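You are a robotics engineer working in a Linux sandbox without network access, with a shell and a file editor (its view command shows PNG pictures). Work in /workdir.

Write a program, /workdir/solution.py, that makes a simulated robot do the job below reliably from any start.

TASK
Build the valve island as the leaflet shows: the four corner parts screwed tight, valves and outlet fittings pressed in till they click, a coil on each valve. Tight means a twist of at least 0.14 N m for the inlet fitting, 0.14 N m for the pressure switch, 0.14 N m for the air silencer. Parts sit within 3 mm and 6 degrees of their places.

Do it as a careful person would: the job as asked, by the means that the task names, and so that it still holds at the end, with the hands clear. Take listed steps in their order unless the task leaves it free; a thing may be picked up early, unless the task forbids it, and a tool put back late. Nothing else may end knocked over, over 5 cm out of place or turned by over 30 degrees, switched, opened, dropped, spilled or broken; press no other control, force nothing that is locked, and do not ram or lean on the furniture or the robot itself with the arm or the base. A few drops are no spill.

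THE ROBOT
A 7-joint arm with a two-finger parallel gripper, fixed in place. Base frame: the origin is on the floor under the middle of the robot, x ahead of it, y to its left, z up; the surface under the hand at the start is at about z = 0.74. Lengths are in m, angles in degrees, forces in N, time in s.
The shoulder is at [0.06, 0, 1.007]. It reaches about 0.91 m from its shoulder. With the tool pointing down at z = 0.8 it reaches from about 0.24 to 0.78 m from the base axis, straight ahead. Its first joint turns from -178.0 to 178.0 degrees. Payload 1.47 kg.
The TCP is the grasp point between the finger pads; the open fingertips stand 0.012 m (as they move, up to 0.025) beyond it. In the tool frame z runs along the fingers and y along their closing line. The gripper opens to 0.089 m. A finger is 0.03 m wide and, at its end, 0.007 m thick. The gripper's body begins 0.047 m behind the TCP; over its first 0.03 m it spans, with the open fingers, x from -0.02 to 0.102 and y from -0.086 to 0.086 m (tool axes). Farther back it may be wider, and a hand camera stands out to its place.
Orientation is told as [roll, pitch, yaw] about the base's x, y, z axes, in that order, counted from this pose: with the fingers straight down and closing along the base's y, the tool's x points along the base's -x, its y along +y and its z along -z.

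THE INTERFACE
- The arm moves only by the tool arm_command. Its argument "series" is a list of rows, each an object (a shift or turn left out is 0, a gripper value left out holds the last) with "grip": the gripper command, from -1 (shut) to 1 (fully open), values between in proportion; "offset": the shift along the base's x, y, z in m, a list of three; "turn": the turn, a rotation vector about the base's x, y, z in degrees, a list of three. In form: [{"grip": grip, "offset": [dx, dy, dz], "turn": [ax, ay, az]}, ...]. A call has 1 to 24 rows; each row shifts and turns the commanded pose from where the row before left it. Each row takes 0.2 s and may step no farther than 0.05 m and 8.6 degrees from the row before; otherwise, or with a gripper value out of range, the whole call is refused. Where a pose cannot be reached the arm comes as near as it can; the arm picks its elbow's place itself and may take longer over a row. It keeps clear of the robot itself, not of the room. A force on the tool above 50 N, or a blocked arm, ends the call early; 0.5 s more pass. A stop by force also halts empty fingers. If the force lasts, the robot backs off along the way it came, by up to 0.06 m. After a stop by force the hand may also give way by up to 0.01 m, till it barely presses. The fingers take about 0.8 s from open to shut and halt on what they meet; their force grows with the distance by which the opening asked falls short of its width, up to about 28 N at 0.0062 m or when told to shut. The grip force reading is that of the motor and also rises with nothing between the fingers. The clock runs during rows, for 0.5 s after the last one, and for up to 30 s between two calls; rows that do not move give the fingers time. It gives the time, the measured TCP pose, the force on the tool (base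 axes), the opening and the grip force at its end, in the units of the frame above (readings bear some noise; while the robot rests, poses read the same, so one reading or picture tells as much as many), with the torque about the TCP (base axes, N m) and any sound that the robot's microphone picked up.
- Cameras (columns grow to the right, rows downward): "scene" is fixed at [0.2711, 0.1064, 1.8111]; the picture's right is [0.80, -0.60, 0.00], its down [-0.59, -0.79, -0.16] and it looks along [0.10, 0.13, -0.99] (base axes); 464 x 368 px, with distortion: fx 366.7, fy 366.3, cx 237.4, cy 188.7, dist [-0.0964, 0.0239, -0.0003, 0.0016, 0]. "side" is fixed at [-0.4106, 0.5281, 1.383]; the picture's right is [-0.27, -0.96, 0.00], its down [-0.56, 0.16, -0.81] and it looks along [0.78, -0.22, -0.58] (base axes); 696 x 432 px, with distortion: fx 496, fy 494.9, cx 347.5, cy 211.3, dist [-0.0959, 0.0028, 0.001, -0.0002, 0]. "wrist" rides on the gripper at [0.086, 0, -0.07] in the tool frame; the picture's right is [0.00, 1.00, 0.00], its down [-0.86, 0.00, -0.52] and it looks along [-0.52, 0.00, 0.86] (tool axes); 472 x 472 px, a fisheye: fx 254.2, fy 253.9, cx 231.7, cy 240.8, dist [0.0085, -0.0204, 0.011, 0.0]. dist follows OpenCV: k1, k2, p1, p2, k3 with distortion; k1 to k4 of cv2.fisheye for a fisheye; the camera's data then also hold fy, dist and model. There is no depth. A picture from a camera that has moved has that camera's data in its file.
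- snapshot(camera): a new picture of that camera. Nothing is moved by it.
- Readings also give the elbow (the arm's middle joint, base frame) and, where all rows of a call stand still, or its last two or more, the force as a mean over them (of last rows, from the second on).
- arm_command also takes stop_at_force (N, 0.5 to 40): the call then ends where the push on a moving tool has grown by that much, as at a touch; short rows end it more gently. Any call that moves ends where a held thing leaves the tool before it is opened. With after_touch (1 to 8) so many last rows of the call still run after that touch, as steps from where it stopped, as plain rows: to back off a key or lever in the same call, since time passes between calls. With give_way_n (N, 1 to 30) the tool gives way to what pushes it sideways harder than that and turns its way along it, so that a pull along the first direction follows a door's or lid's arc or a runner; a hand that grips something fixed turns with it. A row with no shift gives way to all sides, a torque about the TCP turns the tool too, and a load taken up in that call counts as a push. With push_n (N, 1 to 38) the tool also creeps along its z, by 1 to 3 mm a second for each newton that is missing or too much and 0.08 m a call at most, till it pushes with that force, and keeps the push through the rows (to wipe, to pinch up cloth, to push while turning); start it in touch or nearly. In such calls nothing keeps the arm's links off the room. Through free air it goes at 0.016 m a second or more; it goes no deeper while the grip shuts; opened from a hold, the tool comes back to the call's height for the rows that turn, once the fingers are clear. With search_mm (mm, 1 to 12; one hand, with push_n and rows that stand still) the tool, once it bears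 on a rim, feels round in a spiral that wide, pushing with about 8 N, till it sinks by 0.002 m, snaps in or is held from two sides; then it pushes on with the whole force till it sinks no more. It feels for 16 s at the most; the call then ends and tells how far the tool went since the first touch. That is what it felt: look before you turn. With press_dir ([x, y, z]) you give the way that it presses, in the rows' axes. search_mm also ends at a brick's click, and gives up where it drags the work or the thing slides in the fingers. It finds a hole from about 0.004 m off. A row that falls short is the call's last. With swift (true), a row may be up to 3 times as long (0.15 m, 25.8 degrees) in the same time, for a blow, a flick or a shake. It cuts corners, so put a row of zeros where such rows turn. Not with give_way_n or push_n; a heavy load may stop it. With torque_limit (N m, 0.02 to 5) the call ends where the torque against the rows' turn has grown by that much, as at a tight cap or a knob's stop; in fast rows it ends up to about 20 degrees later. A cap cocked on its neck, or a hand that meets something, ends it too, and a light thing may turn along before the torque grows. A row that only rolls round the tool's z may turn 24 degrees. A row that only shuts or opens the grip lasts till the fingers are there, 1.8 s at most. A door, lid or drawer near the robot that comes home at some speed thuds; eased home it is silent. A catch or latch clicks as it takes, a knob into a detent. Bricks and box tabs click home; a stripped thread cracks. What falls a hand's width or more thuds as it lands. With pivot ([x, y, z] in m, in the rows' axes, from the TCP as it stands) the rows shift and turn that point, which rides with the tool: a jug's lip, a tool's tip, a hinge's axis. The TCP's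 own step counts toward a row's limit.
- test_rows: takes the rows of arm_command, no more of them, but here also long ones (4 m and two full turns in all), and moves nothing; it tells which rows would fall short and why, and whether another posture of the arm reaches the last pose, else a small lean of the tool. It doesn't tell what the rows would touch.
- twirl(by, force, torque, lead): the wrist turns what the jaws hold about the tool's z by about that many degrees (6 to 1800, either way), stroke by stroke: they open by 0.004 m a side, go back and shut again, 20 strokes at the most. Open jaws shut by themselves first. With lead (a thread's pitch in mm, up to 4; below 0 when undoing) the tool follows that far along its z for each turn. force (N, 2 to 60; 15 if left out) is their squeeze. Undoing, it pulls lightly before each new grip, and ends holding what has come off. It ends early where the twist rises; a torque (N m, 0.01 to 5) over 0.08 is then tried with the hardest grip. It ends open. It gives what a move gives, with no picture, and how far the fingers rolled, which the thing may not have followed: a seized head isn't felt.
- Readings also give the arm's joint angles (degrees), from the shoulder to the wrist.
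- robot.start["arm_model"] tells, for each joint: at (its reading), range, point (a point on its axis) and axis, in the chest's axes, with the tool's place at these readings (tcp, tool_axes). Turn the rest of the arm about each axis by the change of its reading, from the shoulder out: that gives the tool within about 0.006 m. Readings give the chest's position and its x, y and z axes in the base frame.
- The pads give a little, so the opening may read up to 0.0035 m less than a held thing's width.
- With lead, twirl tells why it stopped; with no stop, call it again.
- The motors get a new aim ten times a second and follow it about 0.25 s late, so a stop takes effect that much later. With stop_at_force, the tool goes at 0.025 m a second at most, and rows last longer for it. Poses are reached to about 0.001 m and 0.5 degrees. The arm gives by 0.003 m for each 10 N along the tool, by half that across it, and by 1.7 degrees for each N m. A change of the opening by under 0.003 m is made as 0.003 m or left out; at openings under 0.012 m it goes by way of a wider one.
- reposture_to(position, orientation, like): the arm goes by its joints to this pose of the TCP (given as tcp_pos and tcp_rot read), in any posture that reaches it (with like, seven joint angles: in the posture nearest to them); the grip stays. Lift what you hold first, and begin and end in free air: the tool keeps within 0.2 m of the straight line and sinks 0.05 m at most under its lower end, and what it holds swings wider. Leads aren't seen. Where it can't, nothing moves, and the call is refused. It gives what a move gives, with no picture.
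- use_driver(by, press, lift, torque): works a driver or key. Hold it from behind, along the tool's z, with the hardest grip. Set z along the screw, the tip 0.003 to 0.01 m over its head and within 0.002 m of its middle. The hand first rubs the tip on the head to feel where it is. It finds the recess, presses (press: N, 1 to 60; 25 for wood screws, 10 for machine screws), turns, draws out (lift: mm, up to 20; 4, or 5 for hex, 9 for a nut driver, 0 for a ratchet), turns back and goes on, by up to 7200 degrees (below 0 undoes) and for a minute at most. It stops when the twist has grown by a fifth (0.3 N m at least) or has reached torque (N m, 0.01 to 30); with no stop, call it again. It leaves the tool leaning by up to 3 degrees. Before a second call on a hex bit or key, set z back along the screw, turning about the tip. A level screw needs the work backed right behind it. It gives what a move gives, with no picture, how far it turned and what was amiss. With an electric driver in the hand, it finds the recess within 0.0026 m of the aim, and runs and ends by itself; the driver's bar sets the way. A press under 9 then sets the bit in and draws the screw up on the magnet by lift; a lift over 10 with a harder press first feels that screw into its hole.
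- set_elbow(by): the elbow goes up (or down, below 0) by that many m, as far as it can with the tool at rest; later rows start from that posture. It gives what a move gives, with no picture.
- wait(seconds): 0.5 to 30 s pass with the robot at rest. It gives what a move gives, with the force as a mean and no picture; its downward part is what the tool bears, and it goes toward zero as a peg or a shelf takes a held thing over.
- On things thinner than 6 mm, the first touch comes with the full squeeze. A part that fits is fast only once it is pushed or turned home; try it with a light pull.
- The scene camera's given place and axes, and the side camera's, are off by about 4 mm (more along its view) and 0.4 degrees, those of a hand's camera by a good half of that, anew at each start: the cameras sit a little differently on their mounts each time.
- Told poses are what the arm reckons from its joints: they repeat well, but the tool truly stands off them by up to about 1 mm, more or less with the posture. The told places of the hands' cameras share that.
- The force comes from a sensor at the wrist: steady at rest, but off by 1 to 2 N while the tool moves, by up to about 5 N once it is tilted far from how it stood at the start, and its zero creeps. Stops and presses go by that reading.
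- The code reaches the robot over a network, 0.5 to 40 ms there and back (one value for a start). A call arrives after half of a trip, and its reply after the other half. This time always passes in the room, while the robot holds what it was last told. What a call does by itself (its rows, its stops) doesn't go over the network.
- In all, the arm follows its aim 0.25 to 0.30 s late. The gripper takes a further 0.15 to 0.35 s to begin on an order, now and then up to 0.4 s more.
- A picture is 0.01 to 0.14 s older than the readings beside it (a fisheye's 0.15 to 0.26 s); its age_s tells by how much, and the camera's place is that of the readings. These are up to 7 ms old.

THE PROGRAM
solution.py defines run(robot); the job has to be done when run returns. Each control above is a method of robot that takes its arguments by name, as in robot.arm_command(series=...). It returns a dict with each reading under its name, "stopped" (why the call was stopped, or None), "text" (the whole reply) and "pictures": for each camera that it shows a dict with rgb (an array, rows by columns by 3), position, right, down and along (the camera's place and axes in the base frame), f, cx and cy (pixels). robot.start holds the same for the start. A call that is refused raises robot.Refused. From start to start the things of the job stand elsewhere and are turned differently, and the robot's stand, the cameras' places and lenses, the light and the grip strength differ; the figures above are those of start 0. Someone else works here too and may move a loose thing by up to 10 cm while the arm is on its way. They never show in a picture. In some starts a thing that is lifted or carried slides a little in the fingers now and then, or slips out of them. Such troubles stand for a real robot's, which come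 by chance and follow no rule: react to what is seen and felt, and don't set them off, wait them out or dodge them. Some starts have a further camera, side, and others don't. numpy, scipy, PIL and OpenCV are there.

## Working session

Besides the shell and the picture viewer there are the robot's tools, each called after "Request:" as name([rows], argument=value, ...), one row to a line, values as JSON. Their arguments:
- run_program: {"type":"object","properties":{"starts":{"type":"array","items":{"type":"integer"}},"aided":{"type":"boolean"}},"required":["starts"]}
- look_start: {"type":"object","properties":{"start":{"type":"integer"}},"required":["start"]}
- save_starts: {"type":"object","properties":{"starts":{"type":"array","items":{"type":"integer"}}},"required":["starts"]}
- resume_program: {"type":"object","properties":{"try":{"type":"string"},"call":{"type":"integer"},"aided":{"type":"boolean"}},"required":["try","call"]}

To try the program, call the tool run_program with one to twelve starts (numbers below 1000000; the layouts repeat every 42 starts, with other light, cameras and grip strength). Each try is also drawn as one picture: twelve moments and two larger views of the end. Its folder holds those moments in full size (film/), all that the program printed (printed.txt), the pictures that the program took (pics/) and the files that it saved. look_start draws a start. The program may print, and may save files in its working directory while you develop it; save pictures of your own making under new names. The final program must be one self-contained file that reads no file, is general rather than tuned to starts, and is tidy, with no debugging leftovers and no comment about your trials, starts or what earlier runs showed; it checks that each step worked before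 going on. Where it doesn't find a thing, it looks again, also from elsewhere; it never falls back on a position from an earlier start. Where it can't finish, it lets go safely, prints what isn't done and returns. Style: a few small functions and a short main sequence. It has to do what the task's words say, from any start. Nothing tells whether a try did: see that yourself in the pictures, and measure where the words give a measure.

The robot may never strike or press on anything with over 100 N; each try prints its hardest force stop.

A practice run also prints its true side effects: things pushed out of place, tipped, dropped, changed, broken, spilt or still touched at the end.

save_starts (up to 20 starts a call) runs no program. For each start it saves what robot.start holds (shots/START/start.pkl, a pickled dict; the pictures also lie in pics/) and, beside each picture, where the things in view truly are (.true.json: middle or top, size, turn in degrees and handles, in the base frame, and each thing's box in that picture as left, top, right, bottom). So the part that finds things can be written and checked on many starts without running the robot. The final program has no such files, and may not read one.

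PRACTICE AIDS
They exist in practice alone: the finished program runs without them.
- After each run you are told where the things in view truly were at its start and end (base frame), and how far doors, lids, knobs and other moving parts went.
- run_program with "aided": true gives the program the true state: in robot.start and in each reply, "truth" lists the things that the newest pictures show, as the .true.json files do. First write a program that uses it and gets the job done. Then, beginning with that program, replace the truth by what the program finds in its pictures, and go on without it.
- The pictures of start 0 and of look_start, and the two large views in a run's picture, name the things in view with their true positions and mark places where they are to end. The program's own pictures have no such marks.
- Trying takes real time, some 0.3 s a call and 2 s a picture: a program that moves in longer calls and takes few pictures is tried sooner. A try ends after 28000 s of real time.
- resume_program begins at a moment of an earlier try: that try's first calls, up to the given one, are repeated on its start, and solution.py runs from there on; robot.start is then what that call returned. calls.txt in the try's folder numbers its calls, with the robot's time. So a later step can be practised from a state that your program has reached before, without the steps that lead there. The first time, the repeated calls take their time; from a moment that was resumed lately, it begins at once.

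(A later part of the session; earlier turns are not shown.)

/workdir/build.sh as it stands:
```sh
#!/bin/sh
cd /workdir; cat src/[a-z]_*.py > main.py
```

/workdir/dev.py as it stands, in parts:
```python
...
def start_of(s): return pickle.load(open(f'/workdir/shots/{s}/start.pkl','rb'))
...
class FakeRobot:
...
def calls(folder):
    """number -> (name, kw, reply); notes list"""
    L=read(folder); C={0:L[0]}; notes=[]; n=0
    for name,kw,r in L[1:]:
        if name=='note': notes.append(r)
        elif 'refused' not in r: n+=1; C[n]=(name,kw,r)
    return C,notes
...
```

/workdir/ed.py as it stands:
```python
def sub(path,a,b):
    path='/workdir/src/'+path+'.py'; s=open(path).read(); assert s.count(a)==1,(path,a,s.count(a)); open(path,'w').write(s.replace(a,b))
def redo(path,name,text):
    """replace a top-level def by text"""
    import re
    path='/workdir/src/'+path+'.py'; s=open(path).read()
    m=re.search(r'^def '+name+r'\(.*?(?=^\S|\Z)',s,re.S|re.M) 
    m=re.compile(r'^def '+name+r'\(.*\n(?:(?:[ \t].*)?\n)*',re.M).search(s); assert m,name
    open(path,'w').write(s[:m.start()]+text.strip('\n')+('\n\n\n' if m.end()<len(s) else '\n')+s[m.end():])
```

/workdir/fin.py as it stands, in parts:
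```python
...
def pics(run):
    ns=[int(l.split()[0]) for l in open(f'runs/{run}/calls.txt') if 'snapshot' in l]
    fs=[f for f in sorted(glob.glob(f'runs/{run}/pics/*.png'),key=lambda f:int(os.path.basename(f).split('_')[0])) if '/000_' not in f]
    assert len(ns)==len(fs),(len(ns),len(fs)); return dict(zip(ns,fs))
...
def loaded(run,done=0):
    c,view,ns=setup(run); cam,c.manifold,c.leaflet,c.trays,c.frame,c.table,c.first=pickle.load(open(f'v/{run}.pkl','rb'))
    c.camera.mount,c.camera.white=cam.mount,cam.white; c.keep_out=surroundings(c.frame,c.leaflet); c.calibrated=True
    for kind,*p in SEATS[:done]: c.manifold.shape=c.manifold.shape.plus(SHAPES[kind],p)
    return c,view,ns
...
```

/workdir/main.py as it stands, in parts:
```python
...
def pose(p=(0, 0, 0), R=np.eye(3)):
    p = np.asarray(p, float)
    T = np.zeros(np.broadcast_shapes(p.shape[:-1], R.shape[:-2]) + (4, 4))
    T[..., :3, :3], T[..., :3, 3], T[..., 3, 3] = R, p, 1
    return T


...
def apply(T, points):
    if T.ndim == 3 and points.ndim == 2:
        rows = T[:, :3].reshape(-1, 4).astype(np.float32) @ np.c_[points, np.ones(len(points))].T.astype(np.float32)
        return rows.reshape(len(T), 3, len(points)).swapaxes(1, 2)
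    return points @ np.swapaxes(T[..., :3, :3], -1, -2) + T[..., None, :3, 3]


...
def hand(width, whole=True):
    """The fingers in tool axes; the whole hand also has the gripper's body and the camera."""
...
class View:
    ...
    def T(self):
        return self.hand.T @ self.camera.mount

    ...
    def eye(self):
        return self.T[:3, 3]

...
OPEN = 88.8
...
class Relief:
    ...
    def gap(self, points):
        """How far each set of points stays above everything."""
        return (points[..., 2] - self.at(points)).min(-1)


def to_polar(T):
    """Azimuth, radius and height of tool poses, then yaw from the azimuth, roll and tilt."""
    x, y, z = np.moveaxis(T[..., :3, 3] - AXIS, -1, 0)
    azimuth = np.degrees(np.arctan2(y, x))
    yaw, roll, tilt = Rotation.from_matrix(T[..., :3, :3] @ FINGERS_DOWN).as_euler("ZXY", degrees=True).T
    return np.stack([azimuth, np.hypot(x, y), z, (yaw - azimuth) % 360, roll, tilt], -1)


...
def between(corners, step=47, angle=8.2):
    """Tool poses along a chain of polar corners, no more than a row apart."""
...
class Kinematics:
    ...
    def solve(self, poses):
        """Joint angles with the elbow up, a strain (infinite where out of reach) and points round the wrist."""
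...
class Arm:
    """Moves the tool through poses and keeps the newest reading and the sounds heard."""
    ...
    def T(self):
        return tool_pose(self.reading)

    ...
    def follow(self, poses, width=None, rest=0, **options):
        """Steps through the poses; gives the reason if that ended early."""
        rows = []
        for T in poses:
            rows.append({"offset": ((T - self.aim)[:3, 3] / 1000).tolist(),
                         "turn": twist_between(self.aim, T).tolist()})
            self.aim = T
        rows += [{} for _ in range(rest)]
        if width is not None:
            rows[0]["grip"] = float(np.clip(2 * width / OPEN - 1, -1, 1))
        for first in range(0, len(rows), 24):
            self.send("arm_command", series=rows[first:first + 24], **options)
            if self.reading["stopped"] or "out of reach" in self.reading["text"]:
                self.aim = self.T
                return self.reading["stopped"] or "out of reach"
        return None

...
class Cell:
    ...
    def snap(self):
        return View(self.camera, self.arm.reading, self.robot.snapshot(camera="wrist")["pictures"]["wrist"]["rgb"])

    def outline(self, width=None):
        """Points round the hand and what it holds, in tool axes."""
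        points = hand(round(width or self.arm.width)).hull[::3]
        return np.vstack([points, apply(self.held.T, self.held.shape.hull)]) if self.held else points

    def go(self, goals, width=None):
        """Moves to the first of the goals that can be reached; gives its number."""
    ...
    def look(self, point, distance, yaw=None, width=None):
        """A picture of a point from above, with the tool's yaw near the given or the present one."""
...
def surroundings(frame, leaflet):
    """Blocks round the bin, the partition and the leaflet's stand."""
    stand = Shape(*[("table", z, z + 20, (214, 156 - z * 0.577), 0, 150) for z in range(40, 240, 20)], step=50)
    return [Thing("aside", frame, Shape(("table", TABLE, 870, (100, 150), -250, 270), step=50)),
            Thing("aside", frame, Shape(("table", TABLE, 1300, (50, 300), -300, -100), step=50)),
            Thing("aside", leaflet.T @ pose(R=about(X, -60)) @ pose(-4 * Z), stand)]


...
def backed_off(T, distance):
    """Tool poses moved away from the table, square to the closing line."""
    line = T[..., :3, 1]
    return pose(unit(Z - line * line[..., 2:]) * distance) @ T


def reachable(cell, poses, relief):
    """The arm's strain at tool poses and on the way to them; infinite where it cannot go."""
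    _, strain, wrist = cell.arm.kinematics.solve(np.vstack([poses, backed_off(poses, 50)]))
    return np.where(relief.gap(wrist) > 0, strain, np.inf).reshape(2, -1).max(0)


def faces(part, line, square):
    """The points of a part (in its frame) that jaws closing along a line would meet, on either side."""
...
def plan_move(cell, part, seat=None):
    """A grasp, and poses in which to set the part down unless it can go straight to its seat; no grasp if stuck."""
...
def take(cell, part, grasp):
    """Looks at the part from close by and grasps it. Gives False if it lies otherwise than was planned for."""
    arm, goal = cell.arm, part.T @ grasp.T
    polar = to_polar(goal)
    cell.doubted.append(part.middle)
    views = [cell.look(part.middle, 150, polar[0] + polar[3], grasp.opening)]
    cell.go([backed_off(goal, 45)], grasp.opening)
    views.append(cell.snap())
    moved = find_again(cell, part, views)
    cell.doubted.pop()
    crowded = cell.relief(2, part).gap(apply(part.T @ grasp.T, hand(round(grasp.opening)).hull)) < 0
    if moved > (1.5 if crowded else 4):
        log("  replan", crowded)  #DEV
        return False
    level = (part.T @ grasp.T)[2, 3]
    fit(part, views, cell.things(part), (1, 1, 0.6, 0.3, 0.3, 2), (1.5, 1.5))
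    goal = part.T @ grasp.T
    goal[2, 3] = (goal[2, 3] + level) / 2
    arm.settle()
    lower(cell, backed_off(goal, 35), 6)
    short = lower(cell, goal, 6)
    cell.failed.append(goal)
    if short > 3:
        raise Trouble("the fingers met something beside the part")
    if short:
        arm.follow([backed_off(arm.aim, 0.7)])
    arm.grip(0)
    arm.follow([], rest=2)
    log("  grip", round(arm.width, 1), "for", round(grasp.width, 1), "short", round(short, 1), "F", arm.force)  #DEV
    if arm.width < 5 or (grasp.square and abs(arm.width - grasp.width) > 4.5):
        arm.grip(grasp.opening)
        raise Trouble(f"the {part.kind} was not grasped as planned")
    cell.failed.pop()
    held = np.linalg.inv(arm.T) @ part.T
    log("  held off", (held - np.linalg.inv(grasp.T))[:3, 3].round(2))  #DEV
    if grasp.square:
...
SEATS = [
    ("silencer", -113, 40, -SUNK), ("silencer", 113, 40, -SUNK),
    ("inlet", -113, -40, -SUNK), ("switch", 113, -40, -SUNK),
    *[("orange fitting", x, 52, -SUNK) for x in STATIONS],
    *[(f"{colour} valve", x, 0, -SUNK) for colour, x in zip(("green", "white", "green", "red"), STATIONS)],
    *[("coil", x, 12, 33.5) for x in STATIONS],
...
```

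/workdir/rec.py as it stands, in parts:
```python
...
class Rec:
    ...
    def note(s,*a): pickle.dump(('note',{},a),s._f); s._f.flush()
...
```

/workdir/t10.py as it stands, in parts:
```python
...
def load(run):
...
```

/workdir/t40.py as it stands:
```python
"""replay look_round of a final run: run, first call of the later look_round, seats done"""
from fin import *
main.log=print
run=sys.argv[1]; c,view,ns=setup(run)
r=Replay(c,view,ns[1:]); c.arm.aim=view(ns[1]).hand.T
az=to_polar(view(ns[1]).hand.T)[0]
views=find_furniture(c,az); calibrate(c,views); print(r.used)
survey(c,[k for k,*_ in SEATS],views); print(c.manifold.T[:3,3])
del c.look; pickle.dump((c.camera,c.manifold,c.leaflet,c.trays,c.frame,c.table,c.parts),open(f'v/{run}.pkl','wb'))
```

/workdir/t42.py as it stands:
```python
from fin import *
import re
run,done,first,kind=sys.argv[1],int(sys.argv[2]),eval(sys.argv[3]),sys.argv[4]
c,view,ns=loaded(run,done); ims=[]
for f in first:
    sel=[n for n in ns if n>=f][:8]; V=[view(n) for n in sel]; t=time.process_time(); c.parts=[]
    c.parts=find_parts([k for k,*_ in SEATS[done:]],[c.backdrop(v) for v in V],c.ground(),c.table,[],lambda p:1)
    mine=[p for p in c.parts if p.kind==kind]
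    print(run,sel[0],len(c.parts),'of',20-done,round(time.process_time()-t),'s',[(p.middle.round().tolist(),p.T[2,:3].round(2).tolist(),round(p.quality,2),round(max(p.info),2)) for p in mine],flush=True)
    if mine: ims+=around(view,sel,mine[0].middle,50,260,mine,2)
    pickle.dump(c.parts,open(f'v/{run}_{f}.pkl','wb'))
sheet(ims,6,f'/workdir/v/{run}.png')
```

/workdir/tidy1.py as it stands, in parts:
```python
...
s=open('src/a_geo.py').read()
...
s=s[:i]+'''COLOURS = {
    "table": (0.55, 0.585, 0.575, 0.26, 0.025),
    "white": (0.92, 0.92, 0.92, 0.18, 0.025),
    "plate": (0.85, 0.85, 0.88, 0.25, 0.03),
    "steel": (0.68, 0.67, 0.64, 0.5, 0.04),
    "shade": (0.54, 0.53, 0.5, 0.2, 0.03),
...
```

View /workdir/runs/041_start8429/film.png

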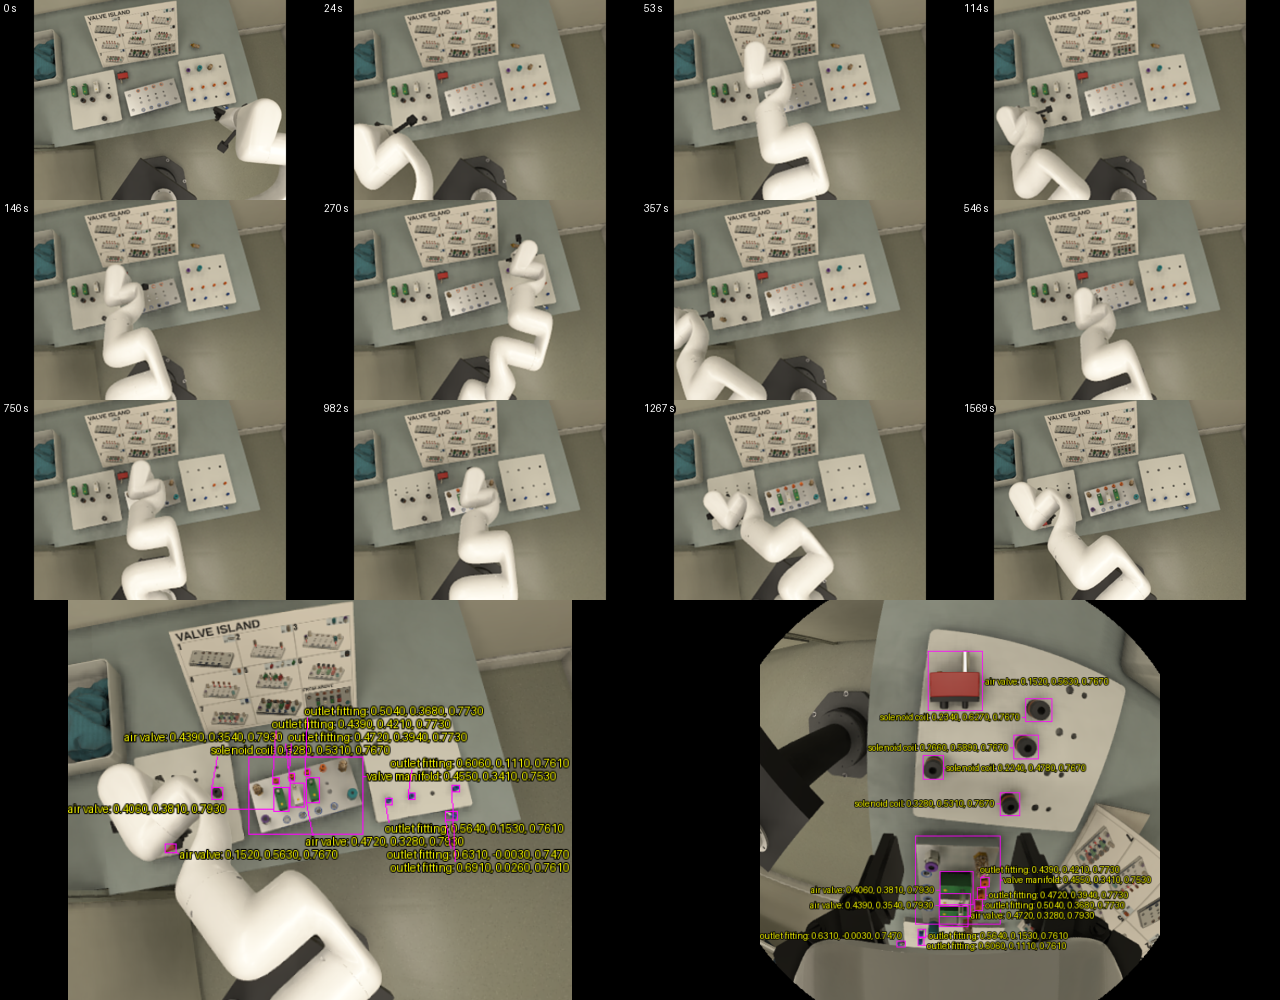

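```bash
cd /workdir && ls shots | tr '\n' ' ' | cut -c1-600; grep -n "def start_of" -A6 dev.py
```

```text
0 1 10 103 11 12 13 14 15 16 17 18 19 2 20 21 22 23 24 25 26 27 28 29 3 30 31 32 33 34 35 36 37 38 39 4 40 41 5 6 61 7 8 84059 8406 8409 8411 9 
8:def start_of(s): return pickle.load(open(f'/workdir/shots/{s}/start.pkl','rb'))
9-def yaw_of(T): return np.degrees(np.arctan2(T[1,0],T[0,0]))
10-def overlay(view,things,k=2,others=(),col=(0,255,255),all_edges=False):
11-    i=cv2.resize(view.raw[...,::-1],None,fx=k,fy=k,interpolation=cv2.INTER_CUBIC).copy()
12-    for t in things:
13-        local,tan,piece=t.shape.edges(spot(np.linalg.inv(t.T),view.eye)); W=apply(t.T,local); rays=W-view.eye
14-        d,h,c=cast([t],view.eye,rays); ok=(d-1)*np.linalg.norm(rays,axis=1)>-1.5
```

Request:
save_starts(starts=[8429])

```text
shots/8429: start.pkl, pics/000_scene.true.json, pics/000_wrist.true.json, pics/000_side.true.json
```

```bash
cd /workdir && export OMP_NUM_THREADS=1 OPENBLAS_NUM_THREADS=1 MALLOC_MMAP_THRESHOLD_=1000000000 MALLOC_TRIM_THRESHOLD_=2000000000; python t40.py 041_start8429 2>&1 | tail -3 | cut -c1-300; python t42.py 041_start8429 11 "[584]" "red valve"; sed -n '372,420p' runs/041_start8429/calls.txt | sed 's/arm_command/a/; s/snapshot/S/' | tr '\n' ';'
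cat > t48.py <<'EOF'
from fin import *
run='041_start8429'
c,view,ns=loaded(run,11); c.parts=pickle.load(open(f'v/{run}_584.pkl','rb'))
p=[p for p in c.parts if p.kind=='red valve'][0]
g,places=plan_move(c,p,pose(SEATS[11][1:])); goal=p.T@g.T
print('cost',g.cost,to_polar(goal).round(),len(places)); start=view(600).hand.T; print(to_polar(start).round())
relief,points=c.relief(9),c.outline(88)
goal=backed_off(goal,45); a,b=to_polar(start),to_polar(goal)
hubs=[np.r_[v[0],np.clip(v[1],300,600),v[2],np.clip(v[3],35,325),0,0] for v in (a,b)]
for middle in ([],hubs):
    corners=np.array([a,*middle,b]); gaps=relief.gap(apply(between(corners,14,4),points)); lift=max(0,8-gaps.min())
    poses=between(np.vstack([a,corners+lift*np.eye(6)[2],b]) if lift else corners)
    q,strain,wrist=c.arm.kinematics.solve(poses); print('lift',lift,gaps.round(),'\n',strain.round(1),relief.gap(wrist).round())
EOF
python t48.py
```

```text
  stations [0.45 0.36 0.35 0.25 0.26]
survey 20 of 20 red valve [460, 541, 751] -0.00 q0.83 e0.55; silencer [830, 315, 752] 0.00 q0.79 e0.51; blue fitting [631, -5, 747] -0.00 q0.58 e0.78
[453.35066294 340.28435707 767.        ]
041_start8429 584 9 of 9 19 s [([156.0, 556.0, 767.0], [1.0, 0.0, 0.0], np.float64(0.84), 0.78)]
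372 1019.5 s a;373 1021.4 s a;374 1022.4 s a;375 1022.4 s S;376 1024.7 s a;377 1028.1 s a;378 1030.0 s a;379 1032.0 s a;380 1033.2 s a;381 1034.2 s a;382 1036.9 s a;383 1044.2 s a;384 1044.2 s S;385 1046.2 s a;386 1051.7 s a;387 1052.6 s a;388 1052.7 s S;389 1059.4 s a;390 1059.4 s S;391 1061.2 s a;392 1061.2 s S;393 1063.2 s a;394 1063.3 s S;395 1065.1 s a;396 1065.1 s S;397 1072.9 s a;398 1072.9 s S;399 1074.8 s a;400 1074.8 s S;401 1076.8 s a;402 1076.9 s S;403 1078.7 s a;404 1078.8 s S;405 1080.6 s a;406 1080.7 s S;407 1082.5 s a;408 1082.5 s S;409 1084.6 s a;410 1084.7 s S;411 1086.5 s a;412 1086.5 s S;413 1120.5 s a;414 1120.5 s S;415 1122.5 s a;416 1127.9 s a;417 1128.9 s a;418 1128.9 s S;419 1135.0 s a;420 1135.0 s S;cost 0.6701568466476353 [ 80. 565. 784. 244.   0. -35.] 28
[ 71. 534. 847. 253.   0.   0.]
lift 303.77502 [  56.   55.   70.   67.   64.   62.   59.   57. -296.] 
 [0.  0.  0.  0.  0.  0.  0.  0.  0.  0.3 inf inf 0.9 0.  0.  0.  0.  0.
 0. ] [217. 261. 304. 347. 391. 434. 478. 467. 460. 445. 440. 431. 399. 356.
 313. 269. 226. 182. 139.]
lift 303.77502 [  57.   54.   74.   71.   69.   66.   63.   61.   60.   59.   58.   57.
   57.   56.   55.   55. -296.] 
 [0.  0.  0.  0.  0.  0.  0.  0.  0.  0.  0.  0.  0.3 inf inf inf 0.9 0.
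 0.  0.  0.  0.  0. ] [217. 261. 304. 347. 391. 434. 478. 478. 466. 460. 448. 447. 444. 445.
 446. 431. 399. 356. 313. 269. 226. 182. 139.]
```

```bash
cd /workdir && cp -r src src_040 && cat > e1.py <<'EOF'
from ed import *
redo('f_plan','reachable','''def reachable(cell, poses, relief):
    """The arm's strain at tool poses and on the way down to them; infinite where it cannot go."""
    near, hull = backed_off(poses, 50), hand(round(OPEN)).hull
    _, strain, wrist = cell.arm.kinematics.solve(np.vstack([poses, near]))
    open_above = cell.relief(12).gap(apply(pose(150 * Z) @ near, hull[hull[:, 2] < -46])) > 0
    return np.where((relief.gap(wrist) > 0) & np.tile(open_above, 2), strain, np.inf).reshape(2, -1).max(0)
''')
sub('g_job','''    cell.doubted.append(part.middle)
    views = [cell.look(part.middle, 150, polar[0] + polar[3], grasp.opening)]
    cell.go([backed_off(goal, 45)], grasp.opening)
    views.append(cell.snap())
''','''    cell.failed.append(goal)
    views = [cell.look(part.middle, 150, polar[0] + polar[3], grasp.opening)]
    cell.go([backed_off(goal, 45)], grasp.opening)
    views.append(cell.snap())
    cell.failed.pop()
    cell.doubted.append(part.middle)
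''')
EOF
python e1.py && ./build.sh; export OMP_NUM_THREADS=1 OPENBLAS_NUM_THREADS=1 MALLOC_MMAP_THRESHOLD_=1000000000 MALLOC_TRIM_THRESHOLD_=2000000000; python t48.py; cat > t49.py <<'EOF'
"""old and new planner on the first surveys of recorded runs, and whether the approach can be routed"""
from dev import *
import re
new=main.reachable
def old(cell, poses, relief):
    _, strain, wrist = cell.arm.kinematics.solve(np.vstack([poses, backed_off(poses, 50)]))
    return np.where(relief.gap(wrist) > 0, strain, np.inf).reshape(2, -1).max(0)
h=hand(89).hull; print((h[:,2]<-46).sum(),len(h))
for f in sys.argv[1:]:
  C,N=calls(f'runs/{f}'); note=[x for x in N if x[0]=='cell'][0]; c=pickle.loads(note[2]); c.keep_out=surroundings(c.frame,c.leaflet); c.failed=[]
  c.arm=Arm(FakeRobot(start_of(8429))); tt=[0,0]; diff=[]
  for p in [p for p in c.parts if p.T[2,2]<0.9]+[p for p in c.parts if p.T[2,2]>0.9][:3]:
    seat=pose([s for s in SEATS if s[0]==p.kind][0][1:]); r=[]
    for k,fn in enumerate((old,new)):
        main.reachable=fn; t=time.process_time(); g,pl=plan_move(c,p,seat); tt[k]+=time.process_time()-t; r.append((g and round(g.cost,2),len(pl)))
    if r[0][0]!=r[1][0]: diff.append((p.kind,r))
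  print(f,np.round(tt),diff,flush=True)
EOF
L=($(ls runs | grep 029_)); (timeout 150 python t49.py ${L[@]:0:6} > o1.txt 2>&1 & timeout 150 python t49.py ${L[@]:6:6} > o2.txt 2>&1; wait); cat o1.txt o2.txt | sed 's/np.float64//g'
```

```text
cost 0.5891585664292569 [ 80. 565. 784. 244.   0. -30.] 22
[ 71. 534. 847. 253.   0.   0.]
lift 0 [55. 72. 69. 66. 63. 60. 58. 55.] 
 [0. 0. 0. 0.] [163. 148. 137. 146.]
lift 0 [57. 54. 74. 71. 69. 66. 63. 61. 60. 59. 58. 57. 57. 56. 55. 55.] 
 [0. 0. 0. 0. 0. 0. 0.] [174. 159. 144. 143. 139. 140. 146.]
1279 4039
029_start270 [23. 24.] []
029_start272 [34. 37.] []
1279 4039
029_start278 [32. 33.] []
029_start280 [17. 16.] []
```

```bash
cd /workdir && ./mkfinal.sh && cp final.py solution.py && cp solution.py sol_042.py && python -c "import solution" && diff sol_040.py solution.py
```

```text
unused top ['run', '_']
unused methods []
unused attrs set()
1755 lines; longest 120 ; triple blanks 0 ; longest functions [(24, 'grasps_along'), (26, 'find_parts'), (27, 'enter'), (30, 'fit'), (34, 'match_edges'), (41, 'take')]
3 2; 3 2; 3 3; 3 3; 3 2; 3 2; 3 3; 3 2; 3 3; 3 2; 3 3; 1210,1212c1210,1214
<     """The arm's strain at tool poses and on the way to them; infinite where it cannot go."""
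<     _, strain, wrist = cell.arm.kinematics.solve(np.vstack([poses, backed_off(poses, 50)]))
<     return np.where(relief.gap(wrist) > 0, strain, np.inf).reshape(2, -1).max(0)
---
>     """The arm's strain at tool poses and on the way down to them; infinite where it cannot go."""
>     near, hull = backed_off(poses, 50), hand(round(OPEN)).hull
>     _, strain, wrist = cell.arm.kinematics.solve(np.vstack([poses, near]))
>     open_above = cell.relief(12).gap(apply(pose(150 * Z) @ near, hull[hull[:, 2] < -46])) > 0
>     return np.where((relief.gap(wrist) > 0) & np.tile(open_above, 2), strain, np.inf).reshape(2, -1).max(0)
1456c1458
<     cell.doubted.append(part.middle)
---
>     cell.failed.append(goal)
1459a1462,1463
>     cell.failed.pop()
>     cell.doubted.append(part.middle)
```

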